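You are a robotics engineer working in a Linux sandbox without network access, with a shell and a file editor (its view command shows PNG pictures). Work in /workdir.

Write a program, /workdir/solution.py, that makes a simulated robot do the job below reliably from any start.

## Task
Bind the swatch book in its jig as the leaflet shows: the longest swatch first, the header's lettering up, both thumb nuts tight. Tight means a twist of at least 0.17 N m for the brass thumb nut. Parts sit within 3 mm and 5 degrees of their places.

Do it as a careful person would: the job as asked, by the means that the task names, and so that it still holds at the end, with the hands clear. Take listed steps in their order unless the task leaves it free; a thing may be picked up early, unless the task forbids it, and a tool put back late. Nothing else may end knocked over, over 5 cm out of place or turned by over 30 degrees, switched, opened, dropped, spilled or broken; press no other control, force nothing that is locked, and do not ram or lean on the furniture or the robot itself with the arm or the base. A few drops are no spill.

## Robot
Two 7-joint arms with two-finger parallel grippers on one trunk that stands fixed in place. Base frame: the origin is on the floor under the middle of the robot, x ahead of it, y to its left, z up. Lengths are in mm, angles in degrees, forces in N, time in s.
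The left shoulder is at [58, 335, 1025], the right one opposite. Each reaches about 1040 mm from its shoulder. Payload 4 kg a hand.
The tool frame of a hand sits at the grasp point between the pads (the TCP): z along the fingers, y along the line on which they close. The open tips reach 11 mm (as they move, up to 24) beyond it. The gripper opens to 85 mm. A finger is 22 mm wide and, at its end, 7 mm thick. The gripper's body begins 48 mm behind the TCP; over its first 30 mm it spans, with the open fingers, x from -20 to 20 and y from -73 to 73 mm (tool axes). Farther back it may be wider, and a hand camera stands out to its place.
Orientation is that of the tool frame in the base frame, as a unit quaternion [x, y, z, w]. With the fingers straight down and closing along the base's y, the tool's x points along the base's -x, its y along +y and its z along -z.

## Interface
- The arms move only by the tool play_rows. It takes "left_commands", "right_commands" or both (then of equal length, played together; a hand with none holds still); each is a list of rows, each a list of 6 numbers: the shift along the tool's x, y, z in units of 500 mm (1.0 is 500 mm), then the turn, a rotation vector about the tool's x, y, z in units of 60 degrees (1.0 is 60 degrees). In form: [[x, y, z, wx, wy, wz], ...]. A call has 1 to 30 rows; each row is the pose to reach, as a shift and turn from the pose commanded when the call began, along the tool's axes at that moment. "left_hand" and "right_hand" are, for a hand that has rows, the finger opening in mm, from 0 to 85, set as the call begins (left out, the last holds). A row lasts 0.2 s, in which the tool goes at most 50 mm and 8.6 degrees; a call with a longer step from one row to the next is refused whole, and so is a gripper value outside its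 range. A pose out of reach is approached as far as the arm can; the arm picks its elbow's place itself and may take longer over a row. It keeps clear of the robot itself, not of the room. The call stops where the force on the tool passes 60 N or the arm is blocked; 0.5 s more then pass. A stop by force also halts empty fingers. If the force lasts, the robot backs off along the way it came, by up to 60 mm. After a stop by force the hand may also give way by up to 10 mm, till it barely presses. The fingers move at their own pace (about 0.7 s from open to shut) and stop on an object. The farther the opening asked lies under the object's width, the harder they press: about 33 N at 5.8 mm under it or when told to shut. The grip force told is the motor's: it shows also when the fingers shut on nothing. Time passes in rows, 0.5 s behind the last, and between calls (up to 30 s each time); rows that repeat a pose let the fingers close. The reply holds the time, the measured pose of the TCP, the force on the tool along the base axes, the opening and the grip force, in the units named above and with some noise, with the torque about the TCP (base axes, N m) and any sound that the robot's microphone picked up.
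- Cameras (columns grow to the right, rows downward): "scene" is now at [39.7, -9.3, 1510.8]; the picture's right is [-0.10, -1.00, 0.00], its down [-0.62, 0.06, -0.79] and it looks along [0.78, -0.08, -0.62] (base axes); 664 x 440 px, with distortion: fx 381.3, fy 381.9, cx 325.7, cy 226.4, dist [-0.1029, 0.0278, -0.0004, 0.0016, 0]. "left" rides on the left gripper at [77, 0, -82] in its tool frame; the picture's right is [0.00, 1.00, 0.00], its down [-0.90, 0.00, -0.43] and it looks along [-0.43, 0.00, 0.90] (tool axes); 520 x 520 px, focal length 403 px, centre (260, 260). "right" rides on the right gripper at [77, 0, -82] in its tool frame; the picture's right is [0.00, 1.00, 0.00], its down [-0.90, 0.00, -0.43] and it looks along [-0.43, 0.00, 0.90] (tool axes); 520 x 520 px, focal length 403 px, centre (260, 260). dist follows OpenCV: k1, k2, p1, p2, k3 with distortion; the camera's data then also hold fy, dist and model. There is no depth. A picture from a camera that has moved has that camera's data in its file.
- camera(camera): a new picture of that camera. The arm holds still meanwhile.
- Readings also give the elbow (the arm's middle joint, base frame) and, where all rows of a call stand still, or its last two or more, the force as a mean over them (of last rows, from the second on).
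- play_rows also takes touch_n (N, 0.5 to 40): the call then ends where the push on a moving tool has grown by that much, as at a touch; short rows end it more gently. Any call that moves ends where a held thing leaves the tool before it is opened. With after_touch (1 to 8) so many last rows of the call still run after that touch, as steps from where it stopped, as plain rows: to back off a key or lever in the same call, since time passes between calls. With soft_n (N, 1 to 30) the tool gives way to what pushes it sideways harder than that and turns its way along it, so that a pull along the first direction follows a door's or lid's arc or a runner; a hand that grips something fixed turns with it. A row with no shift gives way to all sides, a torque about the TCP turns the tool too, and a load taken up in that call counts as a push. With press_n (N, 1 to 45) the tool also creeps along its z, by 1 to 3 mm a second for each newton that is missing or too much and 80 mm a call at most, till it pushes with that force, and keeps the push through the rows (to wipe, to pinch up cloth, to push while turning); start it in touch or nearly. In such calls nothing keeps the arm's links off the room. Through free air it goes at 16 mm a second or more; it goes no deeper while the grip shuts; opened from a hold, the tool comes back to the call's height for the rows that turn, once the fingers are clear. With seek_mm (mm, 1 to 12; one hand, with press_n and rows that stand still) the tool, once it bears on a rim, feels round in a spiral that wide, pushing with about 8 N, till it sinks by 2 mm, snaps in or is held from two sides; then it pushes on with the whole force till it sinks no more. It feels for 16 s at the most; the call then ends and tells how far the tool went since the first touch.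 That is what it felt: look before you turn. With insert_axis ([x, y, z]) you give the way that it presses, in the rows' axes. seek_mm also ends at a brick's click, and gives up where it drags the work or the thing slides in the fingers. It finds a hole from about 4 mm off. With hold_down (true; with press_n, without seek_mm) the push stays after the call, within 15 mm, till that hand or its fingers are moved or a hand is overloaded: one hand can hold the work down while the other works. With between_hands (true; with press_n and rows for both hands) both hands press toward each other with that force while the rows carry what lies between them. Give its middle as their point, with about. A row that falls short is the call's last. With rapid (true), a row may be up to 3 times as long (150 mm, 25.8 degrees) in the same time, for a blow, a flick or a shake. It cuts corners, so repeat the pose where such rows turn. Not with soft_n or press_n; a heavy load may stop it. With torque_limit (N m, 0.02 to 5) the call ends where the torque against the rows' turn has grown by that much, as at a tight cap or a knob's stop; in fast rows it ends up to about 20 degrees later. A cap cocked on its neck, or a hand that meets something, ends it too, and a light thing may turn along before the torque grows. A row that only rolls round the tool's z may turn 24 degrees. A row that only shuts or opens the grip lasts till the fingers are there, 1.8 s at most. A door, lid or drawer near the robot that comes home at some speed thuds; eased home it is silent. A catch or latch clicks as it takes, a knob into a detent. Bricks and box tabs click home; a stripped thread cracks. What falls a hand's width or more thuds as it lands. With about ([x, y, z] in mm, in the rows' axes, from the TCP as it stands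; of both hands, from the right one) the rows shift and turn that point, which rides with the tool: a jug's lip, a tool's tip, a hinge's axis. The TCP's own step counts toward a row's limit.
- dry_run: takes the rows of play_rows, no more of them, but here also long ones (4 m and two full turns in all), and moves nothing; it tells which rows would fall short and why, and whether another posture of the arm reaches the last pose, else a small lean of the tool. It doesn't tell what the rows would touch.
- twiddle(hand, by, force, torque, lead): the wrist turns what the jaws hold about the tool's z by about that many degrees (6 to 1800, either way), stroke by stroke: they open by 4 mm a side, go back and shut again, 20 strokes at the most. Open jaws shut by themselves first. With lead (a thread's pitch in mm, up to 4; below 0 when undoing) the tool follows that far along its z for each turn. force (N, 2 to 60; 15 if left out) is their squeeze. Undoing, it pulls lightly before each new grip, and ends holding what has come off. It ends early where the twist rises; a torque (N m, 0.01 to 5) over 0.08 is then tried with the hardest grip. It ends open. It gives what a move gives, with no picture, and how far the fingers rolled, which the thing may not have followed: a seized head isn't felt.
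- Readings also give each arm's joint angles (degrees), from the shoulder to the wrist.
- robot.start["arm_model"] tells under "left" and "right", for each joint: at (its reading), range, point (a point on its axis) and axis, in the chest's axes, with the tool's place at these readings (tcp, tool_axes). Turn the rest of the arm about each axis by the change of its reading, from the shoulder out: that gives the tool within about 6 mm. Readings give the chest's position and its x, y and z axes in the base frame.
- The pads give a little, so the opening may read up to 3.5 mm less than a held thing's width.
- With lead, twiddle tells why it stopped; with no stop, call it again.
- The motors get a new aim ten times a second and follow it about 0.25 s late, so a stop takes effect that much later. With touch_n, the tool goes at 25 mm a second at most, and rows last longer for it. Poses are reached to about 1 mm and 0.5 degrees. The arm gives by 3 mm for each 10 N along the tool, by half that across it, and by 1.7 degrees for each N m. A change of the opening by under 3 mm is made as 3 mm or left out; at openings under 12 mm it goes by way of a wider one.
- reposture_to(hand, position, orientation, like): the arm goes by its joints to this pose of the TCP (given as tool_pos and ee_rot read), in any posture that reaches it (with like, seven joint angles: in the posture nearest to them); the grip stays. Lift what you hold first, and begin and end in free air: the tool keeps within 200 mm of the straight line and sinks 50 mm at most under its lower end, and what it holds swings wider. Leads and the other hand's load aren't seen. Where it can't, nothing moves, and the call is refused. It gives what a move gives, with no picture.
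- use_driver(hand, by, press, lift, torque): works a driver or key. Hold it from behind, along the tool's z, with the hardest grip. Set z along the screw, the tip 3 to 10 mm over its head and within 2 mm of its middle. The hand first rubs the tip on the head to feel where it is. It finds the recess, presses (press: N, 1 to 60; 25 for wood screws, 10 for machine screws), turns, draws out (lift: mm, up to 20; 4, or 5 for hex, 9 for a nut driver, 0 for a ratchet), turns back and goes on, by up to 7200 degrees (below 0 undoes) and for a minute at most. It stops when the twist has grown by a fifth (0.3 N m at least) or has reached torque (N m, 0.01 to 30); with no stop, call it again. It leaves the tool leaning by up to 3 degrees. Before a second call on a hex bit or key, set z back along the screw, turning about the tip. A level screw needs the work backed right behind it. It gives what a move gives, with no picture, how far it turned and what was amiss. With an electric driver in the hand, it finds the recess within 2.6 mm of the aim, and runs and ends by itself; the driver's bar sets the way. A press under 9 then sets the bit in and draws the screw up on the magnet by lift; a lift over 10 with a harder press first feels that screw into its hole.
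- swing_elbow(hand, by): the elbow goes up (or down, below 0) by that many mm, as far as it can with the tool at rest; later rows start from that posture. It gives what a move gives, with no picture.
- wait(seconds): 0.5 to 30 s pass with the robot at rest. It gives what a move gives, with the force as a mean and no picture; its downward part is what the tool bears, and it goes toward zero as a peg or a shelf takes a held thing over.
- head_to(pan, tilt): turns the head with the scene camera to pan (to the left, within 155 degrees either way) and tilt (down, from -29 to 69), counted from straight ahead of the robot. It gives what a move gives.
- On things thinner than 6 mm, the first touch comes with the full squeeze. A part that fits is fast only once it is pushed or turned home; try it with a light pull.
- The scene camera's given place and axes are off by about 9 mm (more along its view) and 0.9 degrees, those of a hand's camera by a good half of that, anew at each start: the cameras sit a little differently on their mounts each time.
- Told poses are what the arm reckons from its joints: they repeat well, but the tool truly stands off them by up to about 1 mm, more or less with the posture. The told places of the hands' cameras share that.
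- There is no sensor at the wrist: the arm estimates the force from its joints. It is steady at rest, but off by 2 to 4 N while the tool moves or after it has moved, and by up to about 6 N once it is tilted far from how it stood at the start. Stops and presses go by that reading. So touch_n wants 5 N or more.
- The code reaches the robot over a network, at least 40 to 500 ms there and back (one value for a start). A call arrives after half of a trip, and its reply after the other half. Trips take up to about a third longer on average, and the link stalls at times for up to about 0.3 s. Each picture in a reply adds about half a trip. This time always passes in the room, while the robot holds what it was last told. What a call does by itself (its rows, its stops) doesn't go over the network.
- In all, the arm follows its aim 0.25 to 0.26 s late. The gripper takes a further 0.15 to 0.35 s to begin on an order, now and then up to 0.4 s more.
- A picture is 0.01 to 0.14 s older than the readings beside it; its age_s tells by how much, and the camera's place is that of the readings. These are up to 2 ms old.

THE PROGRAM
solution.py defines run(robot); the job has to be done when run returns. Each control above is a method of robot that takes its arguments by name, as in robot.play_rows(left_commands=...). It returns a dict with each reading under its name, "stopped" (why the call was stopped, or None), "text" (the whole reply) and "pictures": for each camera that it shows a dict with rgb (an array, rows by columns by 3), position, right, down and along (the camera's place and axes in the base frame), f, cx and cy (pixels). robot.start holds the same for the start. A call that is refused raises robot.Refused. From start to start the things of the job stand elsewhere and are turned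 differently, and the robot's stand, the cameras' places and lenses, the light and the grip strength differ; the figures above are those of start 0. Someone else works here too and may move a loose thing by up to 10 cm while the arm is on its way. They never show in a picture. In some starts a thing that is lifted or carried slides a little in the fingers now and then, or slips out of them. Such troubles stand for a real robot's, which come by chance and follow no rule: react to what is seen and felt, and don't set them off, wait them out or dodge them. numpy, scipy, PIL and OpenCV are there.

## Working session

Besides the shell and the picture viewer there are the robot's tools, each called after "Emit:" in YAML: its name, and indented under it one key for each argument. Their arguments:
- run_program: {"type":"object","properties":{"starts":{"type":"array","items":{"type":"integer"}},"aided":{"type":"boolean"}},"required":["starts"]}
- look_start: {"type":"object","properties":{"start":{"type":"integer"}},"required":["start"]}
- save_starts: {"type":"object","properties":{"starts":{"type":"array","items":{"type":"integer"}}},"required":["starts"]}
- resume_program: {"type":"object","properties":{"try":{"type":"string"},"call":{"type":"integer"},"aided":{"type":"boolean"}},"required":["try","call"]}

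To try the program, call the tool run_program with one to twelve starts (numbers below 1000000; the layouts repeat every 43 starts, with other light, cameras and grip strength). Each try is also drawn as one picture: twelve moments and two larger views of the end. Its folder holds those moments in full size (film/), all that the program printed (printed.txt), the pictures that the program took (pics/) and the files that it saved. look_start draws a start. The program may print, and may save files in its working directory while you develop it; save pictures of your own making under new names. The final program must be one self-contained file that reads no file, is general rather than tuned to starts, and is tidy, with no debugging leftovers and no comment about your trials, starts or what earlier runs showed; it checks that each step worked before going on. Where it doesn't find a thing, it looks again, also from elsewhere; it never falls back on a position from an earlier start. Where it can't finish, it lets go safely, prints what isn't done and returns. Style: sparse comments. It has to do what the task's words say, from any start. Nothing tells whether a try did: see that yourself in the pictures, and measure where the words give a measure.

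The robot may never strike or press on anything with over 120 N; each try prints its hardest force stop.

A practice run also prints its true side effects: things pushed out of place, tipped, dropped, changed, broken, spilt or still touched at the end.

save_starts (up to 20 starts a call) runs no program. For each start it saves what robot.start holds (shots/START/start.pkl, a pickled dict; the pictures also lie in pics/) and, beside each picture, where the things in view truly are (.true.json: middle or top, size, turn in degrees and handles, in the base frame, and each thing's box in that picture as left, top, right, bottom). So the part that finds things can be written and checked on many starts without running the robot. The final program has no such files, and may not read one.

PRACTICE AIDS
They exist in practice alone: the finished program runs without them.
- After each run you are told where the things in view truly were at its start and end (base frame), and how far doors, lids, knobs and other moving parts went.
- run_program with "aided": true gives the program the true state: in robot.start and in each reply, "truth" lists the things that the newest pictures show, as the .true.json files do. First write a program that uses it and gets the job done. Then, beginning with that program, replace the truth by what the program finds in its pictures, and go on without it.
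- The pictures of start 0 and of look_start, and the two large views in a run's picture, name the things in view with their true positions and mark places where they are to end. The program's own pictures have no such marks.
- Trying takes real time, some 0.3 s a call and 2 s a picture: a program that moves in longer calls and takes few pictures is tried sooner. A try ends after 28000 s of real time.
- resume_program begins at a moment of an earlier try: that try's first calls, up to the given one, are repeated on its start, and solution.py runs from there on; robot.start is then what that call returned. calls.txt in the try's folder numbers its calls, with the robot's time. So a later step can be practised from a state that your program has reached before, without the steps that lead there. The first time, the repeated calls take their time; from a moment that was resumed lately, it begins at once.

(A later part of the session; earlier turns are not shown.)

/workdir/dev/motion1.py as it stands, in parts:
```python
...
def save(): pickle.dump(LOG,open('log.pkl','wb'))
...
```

Emit:
run_program:
  starts: [117,126,129,130,131,132,133,134,135,136,137,138]

```text
start 117: the program ran to its end; ended at 1417 s after 732 calls; force stops 0; side effects: none; picture: runs/058_start117/film.png
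truly, at the start (base frame, mm): blue linen swatch middle [750.0, 295.0, 763.0], turned -180.0 degrees; cream linen swatch middle [750.0, -165.0, 763.0], turned -180.0 degrees; red linen swatch middle [750.0, 205.0, 763.0], turned -180.0 degrees; yellow linen swatch middle [750.0, -255.0, 763.0], turned -180.0 degrees; walnut header middle [670.0, 70.0, 764.0], turned -90.0 degrees; brass thumb nut middle [591.0, -64.0, 752.0], turned 83.0 degrees; brass thumb nut middle [569.0, -125.0, 747.0], turned -78.0 degrees; binding jig middle [750.0, 20.0, 750.0], turned -90.0 degrees; swatch book back middle [780.0, 20.0, 778.0], turned -90.0 degrees
truly, at the end (base frame, mm): blue linen swatch middle [779.0, 30.0, 763.0], turned -91.0 degrees; cream linen swatch middle [779.0, 48.0, 769.0], turned -91.0 degrees; red linen swatch middle [780.0, 64.0, 775.0], turned -91.0 degrees; yellow linen swatch middle [780.0, 82.0, 781.0], turned -91.0 degrees; walnut header middle [780.0, 97.0, 788.0], turned -90.0 degrees; brass thumb nut middle [781.0, 125.0, 800.0], turned 77.0 degrees; brass thumb nut middle [780.0, 68.0, 800.0], turned -177.0 degrees
truly, parts that move: yellow air stapler magazine slide slides from 0 (shut) to 110 (open) mm: 0 at the start, 0 to 0 on the way, 0 at the end
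The swatch book is bound; the nuts hold against about 0.34 and 0.29 N m.

start 126: the program ran to its end; ended at 1445 s after 732 calls; force stops 0; side effects: none; picture: runs/058_start126/film.png
truly, at the start (base frame, mm): blue linen swatch middle [650.0, 95.0, 763.0], turned 180.0 degrees; cream linen swatch middle [650.0, -365.0, 763.0], turned 180.0 degrees; red linen swatch middle [650.0, 5.0, 763.0], turned 180.0 degrees; yellow linen swatch middle [650.0, -455.0, 763.0], turned 180.0 degrees; walnut header middle [570.0, -130.0, 764.0], turned -90.0 degrees; brass thumb nut middle [466.0, -250.0, 747.0], turned -33.0 degrees; brass thumb nut middle [657.0, -530.0, 750.0], turned 7.0 degrees; binding jig middle [650.0, -180.0, 750.0], turned -90.0 degrees; swatch book back middle [680.0, -180.0, 778.0], turned -90.0 degrees
truly, at the end (base frame, mm): blue linen swatch middle [680.0, -172.0, 763.0], turned -91.0 degrees; cream linen swatch middle [680.0, -153.0, 769.0], turned -91.0 degrees; red linen swatch middle [680.0, -136.0, 775.0], turned -91.0 degrees; yellow linen swatch middle [680.0, -119.0, 781.0], turned -90.0 degrees; walnut header middle [680.0, -104.0, 788.0], turned -91.0 degrees; brass thumb nut middle [681.0, -76.0, 800.0], turned 96.0 degrees; brass thumb nut middle [681.0, -132.0, 800.0], turned 47.0 degrees; seat foam middle [830.0, 500.0, 772.0]; bare seat pad middle [830.0, 500.0, 747.0], turned -94.0 degrees
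The swatch book is bound; the nuts hold against about 0.33 and 0.25 N m.

start 129: the program ran to its end; ended at 1611 s after 866 calls; force stops 0; side effects: none; picture: runs/058_start129/film.png
truly, at the start (base frame, mm): blue linen swatch middle [750.0, 245.0, 763.0], turned 180.0 degrees; cream linen swatch middle [750.0, -215.0, 763.0], turned 180.0 degrees; red linen swatch middle [750.0, 155.0, 763.0], turned 180.0 degrees; yellow linen swatch middle [750.0, -305.0, 763.0], turned 180.0 degrees; walnut header middle [670.0, 20.0, 764.0], turned -90.0 degrees; brass thumb nut middle [649.0, -123.0, 759.0], turned -145.0 degrees; brass thumb nut middle [604.0, -182.0, 759.0], turned 3.0 degrees
truly, at the end (base frame, mm): blue linen swatch middle [780.0, -22.0, 763.0], turned -91.0 degrees; cream linen swatch middle [780.0, -5.0, 769.0], turned -91.0 degrees; red linen swatch middle [780.0, 13.0, 775.0], turned -91.0 degrees; yellow linen swatch middle [780.0, 31.0, 781.0], turned -91.0 degrees; walnut header middle [781.0, 46.0, 788.0], turned -91.0 degrees; brass thumb nut middle [781.0, 74.0, 800.0], turned -177.0 degrees; brass thumb nut middle [781.0, 17.0, 800.0], turned -41.0 degrees
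The swatch book is bound; the nuts hold against about 0.33 and 0.30 N m.

start 130: the program ran to its end; ended at 1281 s after 640 calls; force stops 0; side effects: none; picture: runs/058_start130/film.png
truly, at the start (base frame, mm): blue linen swatch middle [650.0, 195.0, 763.0], turned 180.0 degrees; cream linen swatch middle [650.0, -265.0, 763.0], turned 180.0 degrees; red linen swatch middle [650.0, 105.0, 763.0], turned 180.0 degrees; yellow linen swatch middle [650.0, -355.0, 763.0], turned 180.0 degrees; walnut header middle [570.0, -30.0, 764.0], turned -90.0 degrees; brass thumb nut middle [535.0, 121.0, 759.0], turned -32.0 degrees; brass thumb nut middle [744.0, -333.0, 759.0], turned -142.0 degrees; binding jig middle [650.0, -80.0, 750.0], turned -90.0 degrees; swatch book back middle [680.0, -80.0, 778.0], turned -90.0 degrees
truly, at the end (base frame, mm): blue linen swatch middle [679.0, -72.0, 763.0], turned -91.0 degrees; cream linen swatch middle [679.0, -54.0, 769.0], turned -91.0 degrees; red linen swatch middle [679.0, -37.0, 775.0], turned -91.0 degrees; yellow linen swatch middle [680.0, -20.0, 781.0], turned -91.0 degrees; walnut header middle [679.0, -5.0, 788.0], turned -91.0 degrees; brass thumb nut middle [680.0, 23.0, 800.0], turned -56.0 degrees; brass thumb nut middle [680.0, -34.0, 800.0], turned 125.0 degrees; blue-striped screwdriver middle [602.0, 926.0, 755.0], turned 25.0 degrees; seat foam middle [830.0, 600.0, 772.0]; bare seat pad middle [830.0, 600.0, 747.0], turned -94.0 degrees
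The swatch book is bound; the nuts hold against about 0.28 and 0.37 N m.

start 131: the program ran to its end; ended at 1177 s after 646 calls; force stops 0; side effects: none; picture: runs/058_start131/film.png
truly, at the start (base frame, mm): blue linen swatch middle [650.0, 145.0, 763.0], turned 180.0 degrees; cream linen swatch middle [650.0, -315.0, 763.0], turned 180.0 degrees; red linen swatch middle [650.0, 55.0, 763.0], turned 180.0 degrees; yellow linen swatch middle [650.0, -405.0, 763.0], turned 180.0 degrees; walnut header middle [570.0, -80.0, 764.0], turned -90.0 degrees; brass thumb nut middle [550.0, -153.0, 759.0], turned 86.0 degrees; brass thumb nut middle [536.0, 20.0, 759.0], turned -35.0 degrees; binding jig middle [650.0, -130.0, 750.0], turned -90.0 degrees; swatch book back middle [680.0, -130.0, 778.0], turned -90.0 degrees
truly, at the end (base frame, mm): blue linen swatch middle [680.0, -120.0, 763.0], turned -90.0 degrees; cream linen swatch middle [680.0, -103.0, 769.0], turned -90.0 degrees; red linen swatch middle [681.0, -86.0, 775.0], turned -90.0 degrees; yellow linen swatch middle [680.0, -68.0, 781.0], turned -90.0 degrees; walnut header middle [681.0, -53.0, 788.0], turned -91.0 degrees; brass thumb nut middle [680.0, -82.0, 800.0], turned 89.0 degrees; brass thumb nut middle [681.0, -25.0, 800.0], turned -74.0 degrees; yellow air stapler magazine slide middle [315.0, 768.0, 762.0], slid to -0.0 (shut 0.0, open 110.0); blue-striped screwdriver middle [602.0, 876.0, 755.0], turned 25.0 degrees; yellow air stapler middle [333.0, 831.0, 762.0], turned -82.0 degrees; seat foam middle [830.0, 550.0, 772.0]; bare seat pad middle [830.0, 550.0, 747.0], turned -94.0 degrees
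truly, parts that move: yellow air stapler magazine slide slides from 0 (shut) to 110 (open) mm: -0 at the start, -0 to -0 on the way, -0 at the end
The swatch book is bound; the nuts hold against about 0.36 and 0.31 N m.

start 132: the program ran to its end; ended at 1227 s after 664 calls; force stops 0; side effects: none; picture: runs/058_start132/film.png
truly, at the start (base frame, mm): blue linen swatch middle [650.0, 295.0, 763.0], turned 180.0 degrees; cream linen swatch middle [650.0, -165.0, 763.0], turned 180.0 degrees; red linen swatch middle [650.0, 205.0, 763.0], turned 180.0 degrees; yellow linen swatch middle [650.0, -255.0, 763.0], turned 180.0 degrees; walnut header middle [570.0, 70.0, 764.0], turned -90.0 degrees; brass thumb nut middle [489.0, -27.0, 749.0], turned 168.0 degrees; brass thumb nut middle [617.0, -56.0, 759.0], turned 91.0 degrees; binding jig middle [650.0, 20.0, 750.0], turned -90.0 degrees; swatch book back middle [680.0, 20.0, 778.0], turned -90.0 degrees
truly, at the end (base frame, mm): blue linen swatch middle [680.0, 28.0, 763.0], turned -91.0 degrees; cream linen swatch middle [680.0, 46.0, 769.0], turned -91.0 degrees; red linen swatch middle [680.0, 63.0, 775.0], turned -91.0 degrees; yellow linen swatch middle [681.0, 81.0, 781.0], turned -90.0 degrees; walnut header middle [681.0, 96.0, 788.0], turned -91.0 degrees; brass thumb nut middle [681.0, 67.0, 800.0], turned 98.0 degrees; brass thumb nut middle [681.0, 124.0, 800.0], turned 108.0 degrees; seat foam middle [830.0, 700.0, 772.0]; bare seat pad middle [830.0, 700.0, 747.0], turned -94.0 degrees
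The swatch book is bound; the nuts hold against about 0.36 and 0.34 N m.

start 133: the program ran to its end; ended at 1312 s after 689 calls; force stops 0; side effects: none; picture: runs/058_start133/film.png
truly, at the start (base frame, mm): blue linen swatch middle [700.0, 195.0, 763.0], turned 180.0 degrees; cream linen swatch middle [700.0, -265.0, 763.0], turned 180.0 degrees; red linen swatch middle [700.0, 105.0, 763.0], turned 180.0 degrees; yellow linen swatch middle [700.0, -355.0, 763.0], turned 180.0 degrees; walnut header middle [620.0, -30.0, 764.0], turned -90.0 degrees; brass thumb nut middle [558.0, -76.0, 759.0], turned 110.0 degrees; brass thumb nut middle [569.0, -206.0, 759.0], turned 36.0 degrees; binding jig middle [700.0, -80.0, 750.0], turned -90.0 degrees; swatch book back middle [730.0, -80.0, 778.0], turned -90.0 degrees
truly, at the end (base frame, mm): blue linen swatch middle [729.0, -71.0, 763.0], turned -91.0 degrees; cream linen swatch middle [730.0, -54.0, 769.0], turned -91.0 degrees; red linen swatch middle [730.0, -36.0, 775.0], turned -91.0 degrees; yellow linen swatch middle [730.0, -19.0, 781.0], turned -91.0 degrees; walnut header middle [730.0, -4.0, 788.0], turned -91.0 degrees; brass thumb nut middle [731.0, 25.0, 800.0], turned 48.0 degrees; brass thumb nut middle [730.0, -32.0, 800.0], turned 39.0 degrees; blue-striped screwdriver middle [652.0, 926.0, 755.0], turned 25.0 degrees
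truly, parts that move: yellow air stapler magazine slide slides from 0 (shut) to 110 (open) mm: -0 at the start, -0 to -0 on the way, -0 at the end; yellow air stapler trigger turns from 0 (shut) to 14 (open) degrees: -0 at the start, -0 to -0 on the way, -0 at the end
The swatch book is bound; the nuts hold against about 0.25 and 0.27 N m.

start 134: the program ran to its end; ended at 1531 s after 708 calls; force stops 0; side effects: none; picture: runs/058_start134/film.png
truly, at the start (base frame, mm): blue linen swatch middle [750.0, 195.0, 763.0], turned 180.0 degrees; cream linen swatch middle [750.0, -265.0, 763.0], turned 180.0 degrees; red linen swatch middle [750.0, 105.0, 763.0], turned 180.0 degrees; yellow linen swatch middle [750.0, -355.0, 763.0], turned 180.0 degrees; walnut header middle [670.0, -30.0, 764.0], turned -90.0 degrees; brass thumb nut middle [640.0, 118.0, 759.0], turned 127.0 degrees; brass thumb nut middle [654.0, -383.0, 759.0], turned 8.0 degrees; binding jig middle [750.0, -80.0, 750.0], turned -90.0 degrees; swatch book back middle [780.0, -80.0, 778.0], turned -90.0 degrees
truly, at the end (base frame, mm): blue linen swatch middle [780.0, -70.0, 763.0], turned -91.0 degrees; cream linen swatch middle [781.0, -53.0, 769.0], turned -90.0 degrees; red linen swatch middle [780.0, -36.0, 775.0], turned -90.0 degrees; yellow linen swatch middle [781.0, -18.0, 781.0], turned -90.0 degrees; walnut header middle [781.0, -3.0, 788.0], turned -91.0 degrees; brass thumb nut middle [781.0, 26.0, 800.0], turned 118.0 degrees; brass thumb nut middle [781.0, -31.0, 800.0], turned -42.0 degrees; yellow air stapler magazine slide middle [415.0, 818.0, 762.0], slid to 0.0 (shut 0.0, open 110.0); yellow air stapler middle [433.0, 881.0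, 762.0], turned -82.0 degrees; blue-striped screwdriver middle [702.0, 926.0, 755.0], turned 25.0 degrees
truly, parts that move: yellow air stapler magazine slide slides from 0 (shut) to 110 (open) mm: 0 at the start, 0 to 0 on the way, 0 at the end; yellow air stapler trigger turns from 0 (shut) to 14 (open) degrees: -0 at the start, -0 to -0 on the way, -0 at the end
The swatch book is bound; the nuts hold against about 0.17 and 0.33 N m.
The fingers slip too soon to confirm 0.17 N m by feel.

start 135: the program ran to its end; ended at 1281 s after 654 calls; force stops 0; side effects: none; picture: runs/058_start135/film.png
truly, at the start (base frame, mm): blue linen swatch middle [650.0, 295.0, 763.0], turned 180.0 degrees; cream linen swatch middle [650.0, -165.0, 763.0], turned 180.0 degrees; red linen swatch middle [650.0, 205.0, 763.0], turned 180.0 degrees; yellow linen swatch middle [650.0, -255.0, 763.0], turned 180.0 degrees; walnut header middle [570.0, 70.0, 764.0], turned -90.0 degrees; brass thumb nut middle [524.0, -188.0, 759.0], turned -33.0 degrees; brass thumb nut middle [547.0, -235.0, 759.0], turned 32.0 degrees; binding jig middle [650.0, 20.0, 750.0], turned -90.0 degrees; swatch book back middle [680.0, 20.0, 778.0], turned -90.0 degrees
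truly, at the end (base frame, mm): blue linen swatch middle [680.0, 29.0, 763.0], turned -90.0 degrees; cream linen swatch middle [680.0, 46.0, 769.0], turned -90.0 degrees; red linen swatch middle [680.0, 64.0, 775.0], turned -91.0 degrees; yellow linen swatch middle [680.0, 81.0, 781.0], turned -90.0 degrees; walnut header middle [680.0, 96.0, 788.0], turned -91.0 degrees; brass thumb nut middle [681.0, 124.0, 800.0], turned -44.0 degrees; brass thumb nut middle [680.0, 67.0, 800.0], turned -39.0 degrees; seat foam middle [830.0, 700.0, 772.0]; bare seat pad middle [830.0, 700.0, 747.0], turned -94.0 degrees
The swatch book is bound; the nuts hold against about 0.29 and 0.22 N m.

start 136: the program ran to its end; ended at 1383 s after 664 calls; force stops 0; side effects: none; picture: runs/058_start136/film.png
truly, at the start (base frame, mm): blue linen swatch middle [700.0, 145.0, 763.0], turned 180.0 degrees; cream linen swatch middle [700.0, -315.0, 763.0], turned 180.0 degrees; red linen swatch middle [700.0, 55.0, 763.0], turned 180.0 degrees; yellow linen swatch middle [700.0, -405.0, 763.0], turned 180.0 degrees; walnut header middle [620.0, -80.0, 764.0], turned -90.0 degrees; brass thumb nut middle [695.0, -467.0, 759.0], turned -2.0 degrees; brass thumb nut middle [540.0, -188.0, 751.0], turned 75.0 degrees; binding jig middle [700.0, -130.0, 750.0], turned -90.0 degrees; swatch book back middle [730.0, -130.0, 778.0], turned -90.0 degrees
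truly, at the end (base frame, mm): blue linen swatch middle [729.0, -122.0, 763.0], turned -91.0 degrees; cream linen swatch middle [730.0, -104.0, 769.0], turned -91.0 degrees; red linen swatch middle [730.0, -87.0, 775.0], turned -91.0 degrees; yellow linen swatch middle [730.0, -69.0, 781.0], turned -90.0 degrees; walnut header middle [730.0, -54.0, 788.0], turned -90.0 degrees; brass thumb nut middle [730.0, -83.0, 800.0], turned 26.0 degrees; brass thumb nut middle [731.0, -26.0, 800.0], turned 51.0 degrees
The swatch book is bound; the nuts hold against about 0.31 and 0.27 N m.

start 137: the program ran to its end; ended at 1487 s after 794 calls; force stops 0; side effects: none; picture: runs/058_start137/film.png
truly, at the start (base frame, mm): blue linen swatch middle [750.0, 295.0, 763.0], turned -180.0 degrees; cream linen swatch middle [750.0, -165.0, 763.0], turned -180.0 degrees; red linen swatch middle [750.0, 205.0, 763.0], turned -180.0 degrees; yellow linen swatch middle [750.0, -255.0, 763.0], turned -180.0 degrees; walnut header middle [670.0, 70.0, 764.0], turned -90.0 degrees; brass thumb nut middle [782.0, -314.0, 759.0], turned 3.0 degrees; brass thumb nut middle [659.0, -38.0, 759.0], turned 38.0 degrees; binding jig middle [750.0, 20.0, 750.0], turned -90.0 degrees; swatch book back middle [780.0, 20.0, 778.0], turned -90.0 degrees
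truly, at the end (base frame, mm): blue linen swatch middle [779.0, 30.0, 763.0], turned -91.0 degrees; cream linen swatch middle [780.0, 47.0, 769.0], turned -90.0 degrees; red linen swatch middle [780.0, 64.0, 775.0], turned -91.0 degrees; yellow linen swatch middle [780.0, 81.0, 781.0], turned -91.0 degrees; walnut header middle [780.0, 97.0, 788.0], turned -91.0 degrees; brass thumb nut middle [780.0, 68.0, 800.0], turned -62.0 degrees; brass thumb nut middle [781.0, 125.0, 800.0], turned 54.0 degrees
truly, parts that move: yellow air stapler magazine slide slides from 0 (shut) to 110 (open) mm: 0 at the start, 0 to 0 on the way, 0 at the end
The swatch book is bound; the nuts hold against about 0.31 and 0.26 N m.

start 138: the program ran to its end; ended at 1284 s after 633 calls; force stops 0; side effects: none; picture: runs/058_start138/film.png
truly, at the start (base frame, mm): blue linen swatch middle [650.0, 195.0, 763.0], turned -180.0 degrees; cream linen swatch middle [650.0, -265.0, 763.0], turned -180.0 degrees; red linen swatch middle [650.0, 105.0, 763.0], turned -180.0 degrees; yellow linen swatch middle [650.0, -355.0, 763.0], turned -180.0 degrees; walnut header middle [570.0, -30.0, 764.0], turned -90.0 degrees; brass thumb nut middle [501.0, -26.0, 759.0], turned -27.0 degrees; brass thumb nut middle [596.0, -207.0, 759.0], turned -80.0 degrees; binding jig middle [650.0, -80.0, 750.0], turned -90.0 degrees; swatch book back middle [680.0, -80.0, 778.0], turned -90.0 degrees
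truly, at the end (base frame, mm): blue linen swatch middle [680.0, -70.0, 763.0], turned -91.0 degrees; cream linen swatch middle [680.0, -52.0, 769.0], turned -90.0 degrees; red linen swatch middle [680.0, -35.0, 775.0], turned -91.0 degrees; yellow linen swatch middle [680.0, -17.0, 781.0], turned -90.0 degrees; walnut header middle [681.0, -4.0, 788.0], turned -91.0 degrees; brass thumb nut middle [681.0, 25.0, 800.0], turned -135.0 degrees; brass thumb nut middle [680.0, -32.0, 800.0], turned -109.0 degrees; blue-striped screwdriver middle [602.0, 926.0, 755.0], turned 25.0 degrees; seat foam middle [830.0, 600.0, 772.0]; yellow air stapler middle [333.0, 881.0, 762.0], turned -82.0 degrees; bare seat pad middle [830.0, 600.0, 747.0], turned -94.0 degrees
truly, parts that move: yellow air stapler magazine slide slides from 0 (shut) to 110 (open) mm: -0 at the start, -0 to -0 on the way, -0 at the end
The swatch book is bound; the nuts hold against about 0.22 and 0.31 N m.
```

```bash
cd /workdir && cat > dev/t52.py <<'E'
import sys,glob,numpy as np,cv2
from PIL import Image
ims=[]
for d in sorted(glob.glob(f'/workdir/runs/{sys.argv[1]}_start*')):
    f=sorted(glob.glob(d+'/pics/*.png'))
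    f=[x for x in f if 'scene' not in x][-1]
    im=np.array(Image.open(f).convert('RGB'))[40:440,60:460].copy()
    cv2.putText(im,d.split('start')[-1],(5,25),0,0.8,(255,255,255),2); ims.append(im)
while len(ims)%4: ims.append(0*ims[0])
Image.fromarray(np.vstack([np.hstack(ims[i:i+4]) for i in range(0,len(ims),4)])).save('/tmp/m.png')
E
ls runs/058_start134/pics | tail -5; ls runs/058_start134; python dev/t52.py 058
```

```text
577_right.png
760_right.json
760_right.png
770_right.json
770_right.png
calls.txt
film
film.png
pics
printed.txt
solution.py
```

View /tmp/m.png

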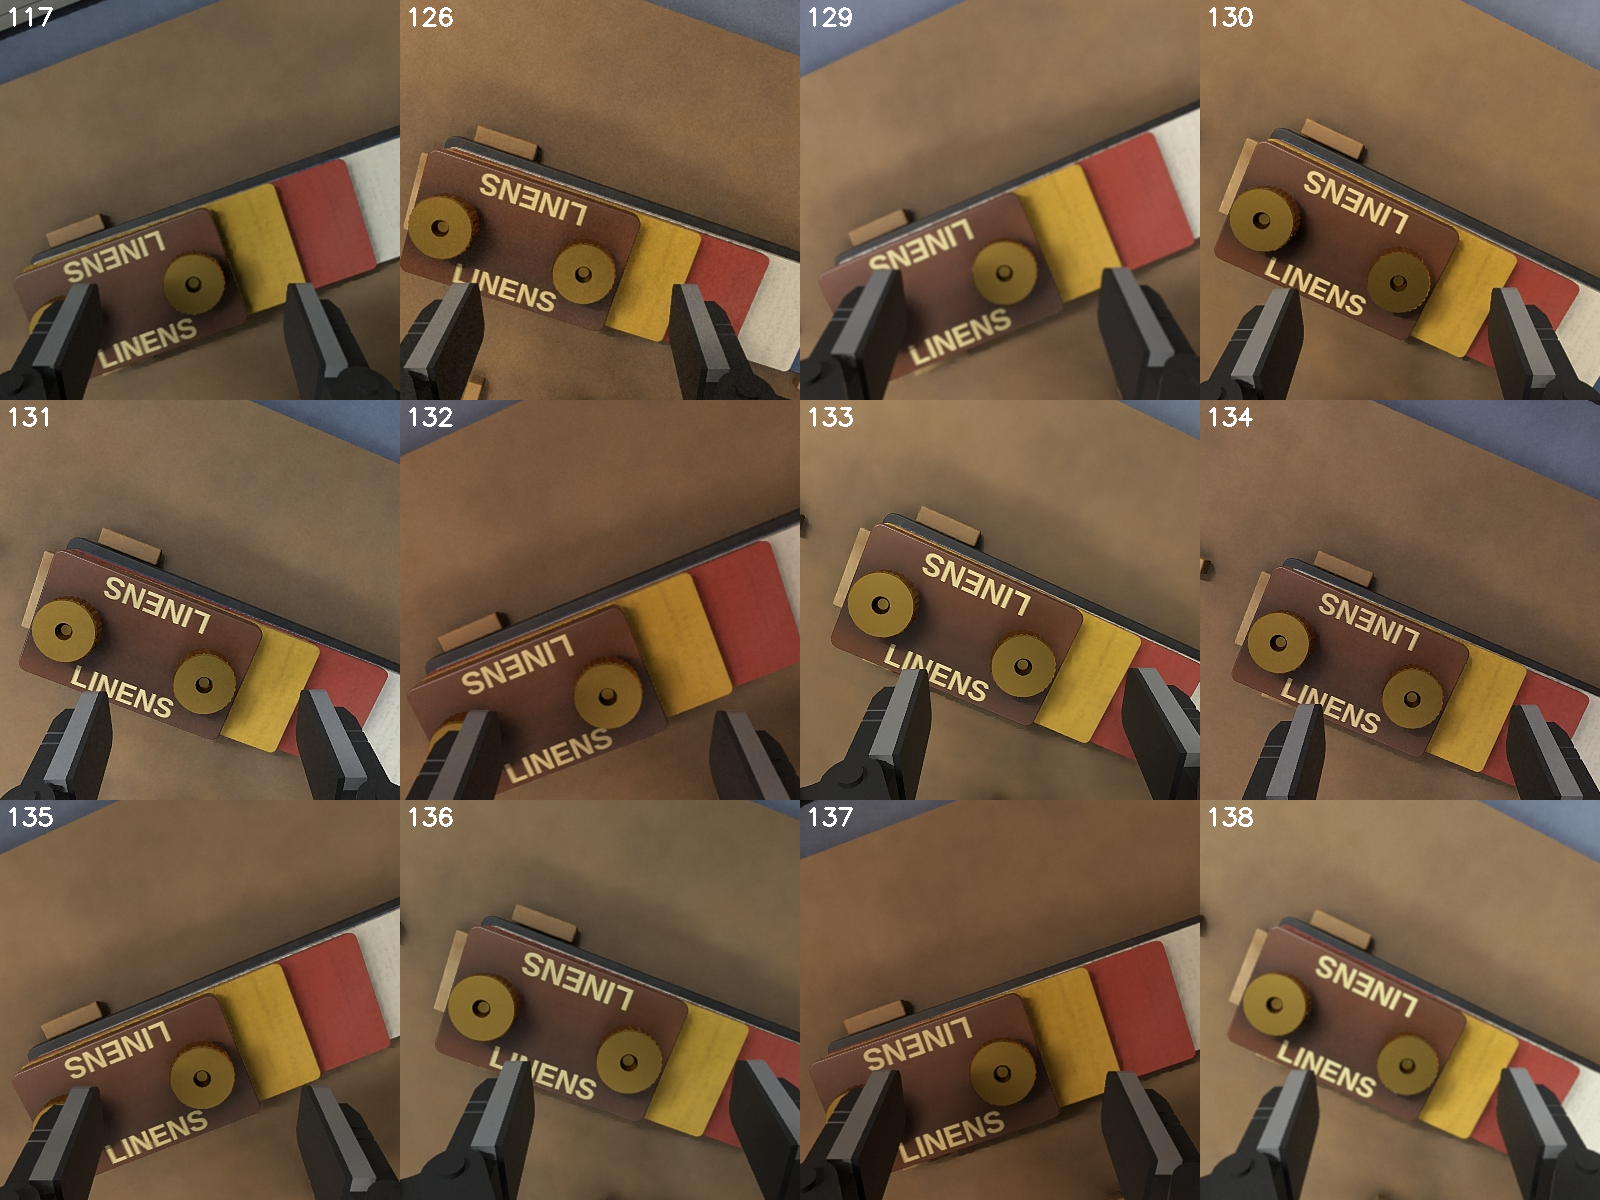

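```bash
cd /workdir && ls dev | tr '\n' ' '; ls; grep -v "wait\|play_rows" runs/058_start134/calls.txt | tail -32; ls runs/058_start134/pics/*.png | tail -22 | tr '\n' ' '; grep -H "twist\|strokes" runs/0[45]*/out.txt | sed 's/runs.//; s/.out.txt//' | tail -120 | cut -c1-90
```

```text
build.sh data.py drops.pkl e1.py e2.py e3.py e4.py e5.py e6.py eyes.pkl fake.py final_a.py final_b.py hook.py lib.py mont.py motion0.py motion1.py mounts.pkl mounts2.pkl nl.sh reach.py rep.sh show.py sub.py sum.sh surveys.py t1.py t10.py t11.py t12.py t13.py t14.py t15.py t16.py t17.py t18.py t19.py t2.py t20.py t21.py t22.py t23.py t24.py t25.py t26.py t27.py t28.py t29.py t3.py t30.py t31.py t32.py t33.py t34.py t35.py t36.py t37.py t38.py t39.py t4.py t40.py t41.py t42.py t5.py t50.py t51.py t52.py t6.py t7.py t8.py t9.py x_again.py x_drop.py x_flip.py x_grip.py x_inv.py x_jump.py x_look.py x_nut.py x_nuts.py x_sh.py x_slide.py x_stop.py x_strip.py x_twist.py __pycache__
dev
pics
runs
shots
solution.py
src
src_016
src_025
src_042
src_048
src_055
src_057
start0
158 273.1 s camera
163 279.9 s camera
169 287.6 s camera
172 296.3 s dry_run
175 305.3 s swing_elbow
176 305.6 s camera
184 317.9 s camera
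187 321.8 s camera
199 336.7 s camera
205 344.1 s camera
207 348.9 s camera
209 352.3 s camera
212 363.7 s swing_elbow
213 364.0 s dry_run
216 371.2 s camera
224 383.6 s camera
227 387.1 s camera
230 390.5 s camera
265 442.9 s camera
462 986.9 s camera
463 989.8 s swing_elbow
467 999.6 s camera
469 1003.4 s camera
470 1007.0 s dry_run
472 1010.1 s camera
481 1025.5 s camera
484 1028.9 s camera
487 1032.3 s camera
518 1071.5 s camera
694 1506.2 s camera
704 1519.5 s camera
706 1523.6 s swing_elbow
runs/058_start134/pics/212_left.png runs/058_start134/pics/220_left.png runs/058_start134/pics/224_left.png runs/058_start134/pics/236_left.png runs/058_start134/pics/243_left.png runs/058_start134/pics/245_left.png runs/058_start134/pics/247_left.png runs/058_start134/pics/255_right.png runs/058_start134/pics/264_right.png runs/058_start134/pics/267_right.png runs/058_start134/pics/270_right.png runs/058_start134/pics/308_left.png runs/058_start134/pics/519_left.png runs/058_start134/pics/525_right.png runs/058_start134/pics/527_right.png runs/058_start134/pics/530_right.png runs/058_start134/pics/539_right.png runs/058_start134/pics/542_right.png runs/058_start134/pics/545_right.png runs/058_start134/pics/577_right.png runs/058_start134/pics/760_right.png runs/058_start134/pics/770_right.png 042_start57:483 t1015 strokes: left 15 70
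042_start57:586 t1286 twist: 12.00 25.00 0.33 33.20
042_start57:634 t1429 twist: 12.00 25.00 0.27 33.80
042_start58:275 t452 strokes: left 15 70
042_start58:381 t727 twist: 8.60 24.90 0.27 34.40
042_start58:436 t901 twist: 8.60 24.90 0.20 34.10
042_start58:497 t1004 strokes: right 15 70
042_start58:602 t1278 twist: 10.05 24.90 0.27 37.30
042_start58:657 t1449 twist: 9.98 24.90 0.23 39.90
042_start59:269 t486 strokes: right 15 70
042_start59:372 t750 twist: 11.91 24.80 0.48 39.40
042_start59:420 t893 twist: 11.82 24.40 0.39 39.20
042_start59:475 t986 strokes: right 15 70
042_start59:577 t1249 twist: 11.85 24.80 0.51 39.40
042_start59:625 t1391 twist: 11.76 24.80 0.36 39.60
042_start60:267 t438 strokes: left 15 70
042_start60:369 t692 twist: 11.70 24.80 0.31 39.90
042_start60:417 t830 twist: 11.70 24.80 0.28 39.80
042_start60:485 t946 strokes: left 15 70
042_start60:587 t1201 twist: 11.91 24.80 0.36 40.40
042_start60:635 t1339 twist: 11.91 24.80 0.30 39.40
043_start20:423 t624 strokes: left 20 60
043_start20:536 t872 twist: 12.00 25.00 0.15 32.80
043_start20:605 t1089 twist: 12.00 25.00 0.14 32.60
043_start20:677 t1188 strokes: left 25 50
043_start20:803 t1444 twist: 12.00 25.00 0.27 33.30
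043_start20:858 t1600 twist: 12.00 25.00 0.18 32.80
043_start21:242 t332 strokes: right 15 70
043_start21:347 t580 twist: 12.00 24.80 0.33 29.30
043_start21:395 t706 twist: 12.00 24.80 0.31 29.10
043_start21:464 t795 strokes: right 15 70
043_start21:569 t1041 twist: 12.00 24.80 0.25 28.20
043_start21:624 t1199 twist: 12.00 24.80 0.27 28.70
043_start22:241 t430 strokes: left 15 70
043_start22:346 t707 twist: 6.62 24.80 0.42 44.10
043_start22:394 t850 twist: 6.19 24.80 0.12 39.10
043_start22:484 t1022 strokes: left 15 70
043_start22:590 t1305 twist: 5.71 24.80 0.21 28.20
043_start22:652 t1516 twist: 5.71 24.50 0.20 28.00
043_start23:264 t386 strokes: left 15 70
043_start23:367 t623 twist: 12.00 24.80 0.35 31.80
043_start23:415 t753 twist: 12.00 24.80 0.24 32.20
043_start23:555 t975 strokes: left 15 70
043_start23:657 t1211 twist: 12.00 24.80 0.26 32.00
043_start23:712 t1370 twist: 12.00 24.80 0.21 32.20
043_start24:286 t394 strokes: right 15 70
043_start24:391 t630 twist: 11.65 24.70 0.51 39.70
043_start24:439 t755 twist: 11.65 24.70 0.46 39.10
043_start24:510 t853 strokes: right 15 70
043_start24:612 t1081 twist: 11.85 24.70 0.55 40.00
043_start24:660 t1207 twist: 11.85 24.70 0.35 39.40
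043_start25:270 t397 strokes: left 15 70
043_start25:372 t636 twist: 12.00 25.00 0.34 36.40
043_start25:420 t768 twist: 12.00 24.30 0.33 36.40
043_start25:528 t927 strokes: left 15 70
043_start25:631 t1170 twist: 12.00 25.00 0.37 36.70
043_start25:679 t1301 twist: 12.00 25.00 0.37 36.90
043_start26:290 t449 strokes: left 15 70
043_start26:395 t706 twist: 12.00 24.80 0.20 31.00
043_start26:457 t904 twist: 12.00 24.40 0.13 31.60
043_start26:527 t1017 strokes: right 15 70
043_start26:633 t1273 twist: 12.00 24.80 0.26 30.90
043_start26:688 t1438 twist: 12.00 24.80 0.24 30.80
043_start27:251 t370 strokes: right 15 70
043_start27:356 t618 twist: 12.00 24.90 0.26 32.10
043_start27:411 t782 twist: 12.00 24.90 0.15 32.00
043_start27:532 t997 strokes: right 15 70
043_start27:635 t1237 twist: 12.00 24.90 0.24 32.00
043_start27:697 t1430 twist: 12.00 24.90 0.19 31.90
043_start28:259 t330 strokes: right 15 70
043_start28:361 t554 twist: 12.00 24.80 0.42 38.70
043_start28:409 t678 twist: 12.00 24.80 0.39 38.90
043_start28:505 t809 strokes: right 15 70
043_start28:610 t1044 twist: 12.00 24.80 0.50 38.40
043_start28:658 t1171 twist: 12.00 24.80 0.28 38.20
043_start29:276 t388 strokes: left 20 60
043_start29:386 t627 twist: 12.00 24.70 0.15 24.40
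043_start29:455 t847 twist: 12.00 24.70 0.12 25.10
043_start29:523 t933 strokes: left 20 50
043_start29:652 t1204 twist: 12.00 24.70 0.17 25.00
043_start29:721 t1422 twist: 12.00 24.40 0.13 24.60
043_start30:239 t374 strokes: left 20 60
043_start30:352 t641 twist: 12.00 24.30 0.31 30.30
043_start30:400 t774 twist: 12.00 24.90 0.22 29.40
043_start30:476 t885 strokes: left 20 50
043_start30:602 t1160 twist: 12.00 24.90 0.26 29.90
043_start30:657 t1324 twist: 12.00 24.90 0.18 29.80
044_start22:57 t856 twist: 10.62 24.80 0.33 45.00
044_start22:122 t1040 twist: 10.76 24.50 0.18 44.90
044_start22:197 t1256 twist: 10.62 24.50 0.26 44.50
052_start461:383 t640 strokes: left 20 70
052_start461:486 t890 twist: 7.14 24.80 0.18 29.70
052_start461:555 t1118 twist: 7.14 24.40 0.15 29.50
052_start461:621 t1206 strokes: left 20 60
052_start461:732 t1464 twist: 7.52 24.80 0.22 31.10
052_start461:794 t1658 twist: 7.52 24.80 0.19 29.90
052_start470:403 t601 strokes: right 15 70
052_start470:506 t830 twist: 12.00 24.50 0.30 36.20
052_start470:561 t985 twist: 12.00 24.50 0.21 35.60
052_start470:742 t1264 strokes: right 15 70
052_start470:844 t1491 twist: 12.00 24.80 0.27 36.00
052_start470:899 t1649 twist: 12.00 24.80 0.23 35.30
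052_start504:351 t561 strokes: left 20 70
052_start504:453 t808 twist: 10.42 24.80 0.32 38.50
052_start504:501 t942 twist: 10.42 24.50 0.25 36.90
052_start504:615 t1151 strokes: left 20 60
052_start504:728 t1423 twist: 10.61 24.80 0.31 38.20
052_start504:776 t1560 twist: 10.61 24.80 0.33 36.80
052_start513:335 t558 strokes: right 15 70
052_start513:438 t807 twist: 10.53 24.70 0.53 37.30
052_start513:486 t943 twist: 10.53 24.70 0.36 38.70
052_start513:546 t1032 strokes: right 15 70
052_start513:648 t1278 twist: 10.56 24.70 0.44 37.30
052_start513:696 t1413 twist: 10.56 24.70 0.39 38.90
052_start642:356 t549 strokes: right 15 70
052_start642:462 t794 twist: 12.00 24.90 0.37 37.20
052_start642:510 t923 twist: 12.00 24.90 0.32 36.90
052_start642:577 t1009 strokes: right 15 70
052_start642:679 t1242 twist: 12.00 24.90 0.33 37.40
052_start642:727 t1372 twist: 12.00 24.40 0.36 37.50
```

```bash
cd /workdir && for f in x_twist x_again x_strip x_stop x_grip; do echo "## $f"; cat dev/$f.py; done; for r in $(ls runs | cut -c1-3 | sort -u | sed -n '18,47p'); do d=$(ls -d runs/${r}_* | head -1); echo "$d n=$(ls -d runs/${r}_* | wc -l) $(grep -c . $d/out.txt 2>/dev/null) $(head -c 150 $d/printed.txt | tr '\n' ' ')"; done
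```

```text
## x_twist
def _run(robot):
    st=dict(robot.start); st['pictures']={s:robot.camera(camera=s)['pictures'][s] for s in ('left','right')}; robot.start=st
    side=min(('left','right'),key=lambda s:st[s+'_tool_pos'][2])
    arm=Arm(robot,side); mid=arm.state.copy(); c=apply(arm.tool,[0,0,17]); c[2]=802
    def at(h): return arm.state_of(pinch(c,mid[3]+h,15,25,7,5))
    def yaw():
        robot.camera(camera=side); return min([(gap(t['centre'],c),t['yaw'],t['centre']) for t in robot.truth if 'brass' in t['name']])[1:]
    def fades(S):
        o=[]
        for s in S:
            arm.play([s],free=False); m=arm.read('moment')[2]; arm.rest(2.5); o.append(m-arm.read('moment')[2])
        return f'{np.mean(o):.3f}+-{np.std(o)/len(S)**.5:.3f}'
    arm.set_fingers(38); arm.play(arm.line(arm.state,at(55),6)); arm.set_fingers(13)
    arm.play([at(h) for h in np.arange(50,0,-5)],free=False); arm.play([at(h) for h in np.arange(0,-30,-1)],free=False); note('seated',yaw())
    arm.set_fingers(38)
    def regrip(h):
        arm.set_fingers(38); arm.play([at(x) for x in np.linspace(arm.state[3]-mid[3],h,10)],rapid=True); arm.set_fingers(13)
    for step in (0.5,1,2,4,1,0.5,2):
        o=[yaw()[0]]; n=int(round(60/step)); dev=0
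        for k in range(int(round(240/n))):
            regrip(30); arm.play([at(30-step*j) for j in range(1,n+1)],free=False); o.append(yaw()[0])
        note('speed',step*5,o[0]-o[-1],o,arm.read('finger_force'),yaw()[1])
    arm.set_fingers(38); arm.play(arm.line(arm.state,arm.state+[0,0,40,0,0,0],6))
## x_again
def _run(robot):
    st=dict(robot.start); st.update(robot.wait(seconds=0.5)); st['pictures']={s:robot.camera(camera=s)['pictures'][s] for s in ('left','right')}; robot.start=st
    job=Job(robot)
    for a in job.arms: a.floor=852
    job.park(); robot.head_to(pan=0,tilt=45); robot.camera(camera='scene')
    nuts=sorted((t['centre'] for t in robot.truth if 'brass' in t['name']),key=lambda c:-c[1]); note('nuts',nuts)
    job.stack=list(PLATES); job.capped=[0,1]; job.book=level([*np.mean(nuts,0)[:2],760],90)
    for i in (0,1):
        w=job.wrench_for(i); w.to_go=0; arm=w.arm; c=w.seat
        def yaw():
            robot.camera(camera=arm.side); t=min([(gap(t['centre'],c),t['yaw'],t['centre']) for t in robot.truth if 'brass' in t['name']]); return t[1]
        job.use(arm).travel(w.pose(0,30),60); note('nut',i,yaw()); w.descend()
        for sign in (1,-1):
            w.take_hold(30*sign); o=[]; m0=arm.read('moment')[2]
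            for end in range(24,-31,-6):
                arm.play(w.arc(end*sign,1.01),free=False); o.append((int(yaw()),arm.read('moment')[2]))
            arm.set_fingers(NUT_OPENING); note('turn',sign,m0,o,yaw(),arm.read('moment')[2])
        w.rise()
## x_strip
def _run(robot):
    st=dict(robot.start); st['pictures']={s:robot.camera(camera=s)['pictures'][s] for s in ('left','right')}; robot.start=st
    side=min(('left','right'),key=lambda s:st[s+'_tool_pos'][2])
    arm=Arm(robot,side); here=arm.state.copy()
    c=apply(arm.tool@inv(pinch(0*UP,here[3],15,NUT_SIZE,7,5)@frame()),[0,0,0])
    w=Wrench(arm,c,15,70); w.to_go=0; w.squeeze=6.62
    note('set',c,w.mid,here)
    def yaw():
        robot.camera(camera=side); t=min([(gap(t['centre'],c),t['yaw'],t['centre']) for t in robot.truth if 'brass' in t['name']]); return t[1:]
    arm.set_fingers(NUT_OPENING); note('yaw',yaw())
    for k in range(9):
        w.squeeze=12 if k>=2 else 6.62
        w.take_hold(30); F=arm.read('finger_force')
        o=[]
        for end in (0,-30):
            arm.play(w.arc(end,0.51),free=False); o.append(yaw()[0])
        arm.set_fingers(NUT_OPENING); note('slow',k,F,o,yaw())
        if k in (1,4,8):
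            w.squeeze=12; w.resists(); note('yaw',yaw())
    w.rise()
## x_stop
def _run(robot):
    st=dict(robot.start); st['pictures']={s:robot.camera(camera=s)['pictures'][s] for s in ('left','right')}; robot.start=st
    side=min(('left','right'),key=lambda s:st[s+'_tool_pos'][2])
    arm=Arm(robot,side); first=arm.state[3]
    c0=arm.state[:3]-pinch(0*UP,first,15,25,7)[:3,3]
    def clasp(point,h,p,across):
        R=attitude(h,p); lean=np.radians(p); deep=(7-(11-abs(across))*np.sin(lean))/np.cos(lean)
        return frame(point-R@[across,0,tip_reach(25)-deep],R)
    def at(h): return arm.state_of(clasp(c,h,p,across))
    def truth():
        robot.camera(camera=side); return np.array([[*t['centre'],t['yaw']] for t in robot.truth if t['name'][:5]=='brass' and abs(t['centre'][0]-c[0])<30][0])
    def arc(a,b,t=8): return [at(h) for h in np.linspace(a,b,int(abs(b-a)/t)+2)[1:]]
    base=np.array([680,-26,800,0])
    arm.set_fingers(38)
    for p,across,off in [(15,0,o) for o in ((0,0),(0,0),(2,0),(0,-2),(4,-2),(2,2),(2,-4))]+[(25,0,(0,0)),(25,0,(4,-2)),(35,0,(0,0)),(35,0,(4,-2))]:
        c=c0+[*off,0]
        arm.play(arm.line(arm.state,at(arm.state[3])));arm.play(arc(arm.state[3],first,16),rapid=True); arm.set_fingers(15); o=[]
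        for k in range(4):
            try: arm.play(arc(first-35*k,first-35*k-35),free=False)
            except Trouble: o.append('STOP'); break
            o.append(f"{(truth()-base)[:3].astype(int)} F{np.round(arm.read('contact_force')).astype(int)} w{arm.read('width'):.0f}")
        if off==(0,0): note('pic',v=arm.picture(),draw=[])
        arm.set_fingers(38); note('try',p,across,off,*o,truth()-base)
## x_grip
def _run(robot):
    r=robot.play_rows(left_commands=[[0]*6]*8,right_commands=[[0]*6]*8,left_hand=0,right_hand=0)
    print(r['left_finger_force'],r['right_finger_force'])
runs/019_start1 n=12 0 28.0 25.7 
runs/020_start18 n=1 22 
runs/021_start3 n=1 4 
runs/022_start3 n=1 9 
runs/023_start3 n=1 6 
runs/024_start3 n=1 4 
runs/025_start0 n=4 114 The swatch book is bound; the nuts took 0.29 and 0.21 N m. 
runs/026_start45 n=1 4 
runs/027_start45 n=1 5 
runs/028_start12 n=4 112 The swatch book is bound; the nuts took 0.24 and 0.15 N m. Not sure: the fingers slip on a nut before it is felt to be tight. 
runs/029_start2 n=1 26 
runs/030_start2 n=1 15 
runs/031_start45 n=1 7 
runs/032_start18 n=1 7 
runs/033_start0 n=4 114 The swatch book is bound; the nuts resist about 0.25 and 0.22 N m. 
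runs/034_start45 n=1 11 
runs/035_start45 n=1 13 e 1659, in _run     arm.play([top(30-10*k-2*j,d,w,p) for j in range(1,6)],free=False); m.append(arm.read('moment')[2]); o.append(yaw()[0])     ~~~~~~~
runs/036_start45 n=1 8 
runs/037_start8 n=1 22 Traceback (most recent call last):   File "solution.py", line 1643, in run     try: _run(_N['robot'])          ~~~~^^^^^^^^^^^^^   File "solution.py",
runs/038_start19 n=4 124 The swatch book is bound; the nuts hold against about 0.20 and 0.14 N m. The fingers slip too soon to confirm 0.17 N m by feel. 
runs/039_start47 n=6 119 The swatch book is bound; the nuts hold against about 0.39 and 0.36 N m. 
runs/041_start51 n=2 19 
runs/042_start44 n=8 123 The swatch book is bound; the nuts hold against about 0.32 and 0.31 N m. 
runs/043_start20 n=11 147 The swatch book is bound; the nuts hold against about 0.14 and 0.22 N m. The fingers slip too soon to confirm 0.17 N m by feel. 
runs/044_start22 n=1 37 
runs/045_start22 n=1 39 
runs/046_start29 n=1 12 
runs/047_start24 n=1 12 
runs/048_start31 n=12  Not done: tighten nut 2 (the fingers missed the nut). 
runs/049_start448 n=12 10 
```

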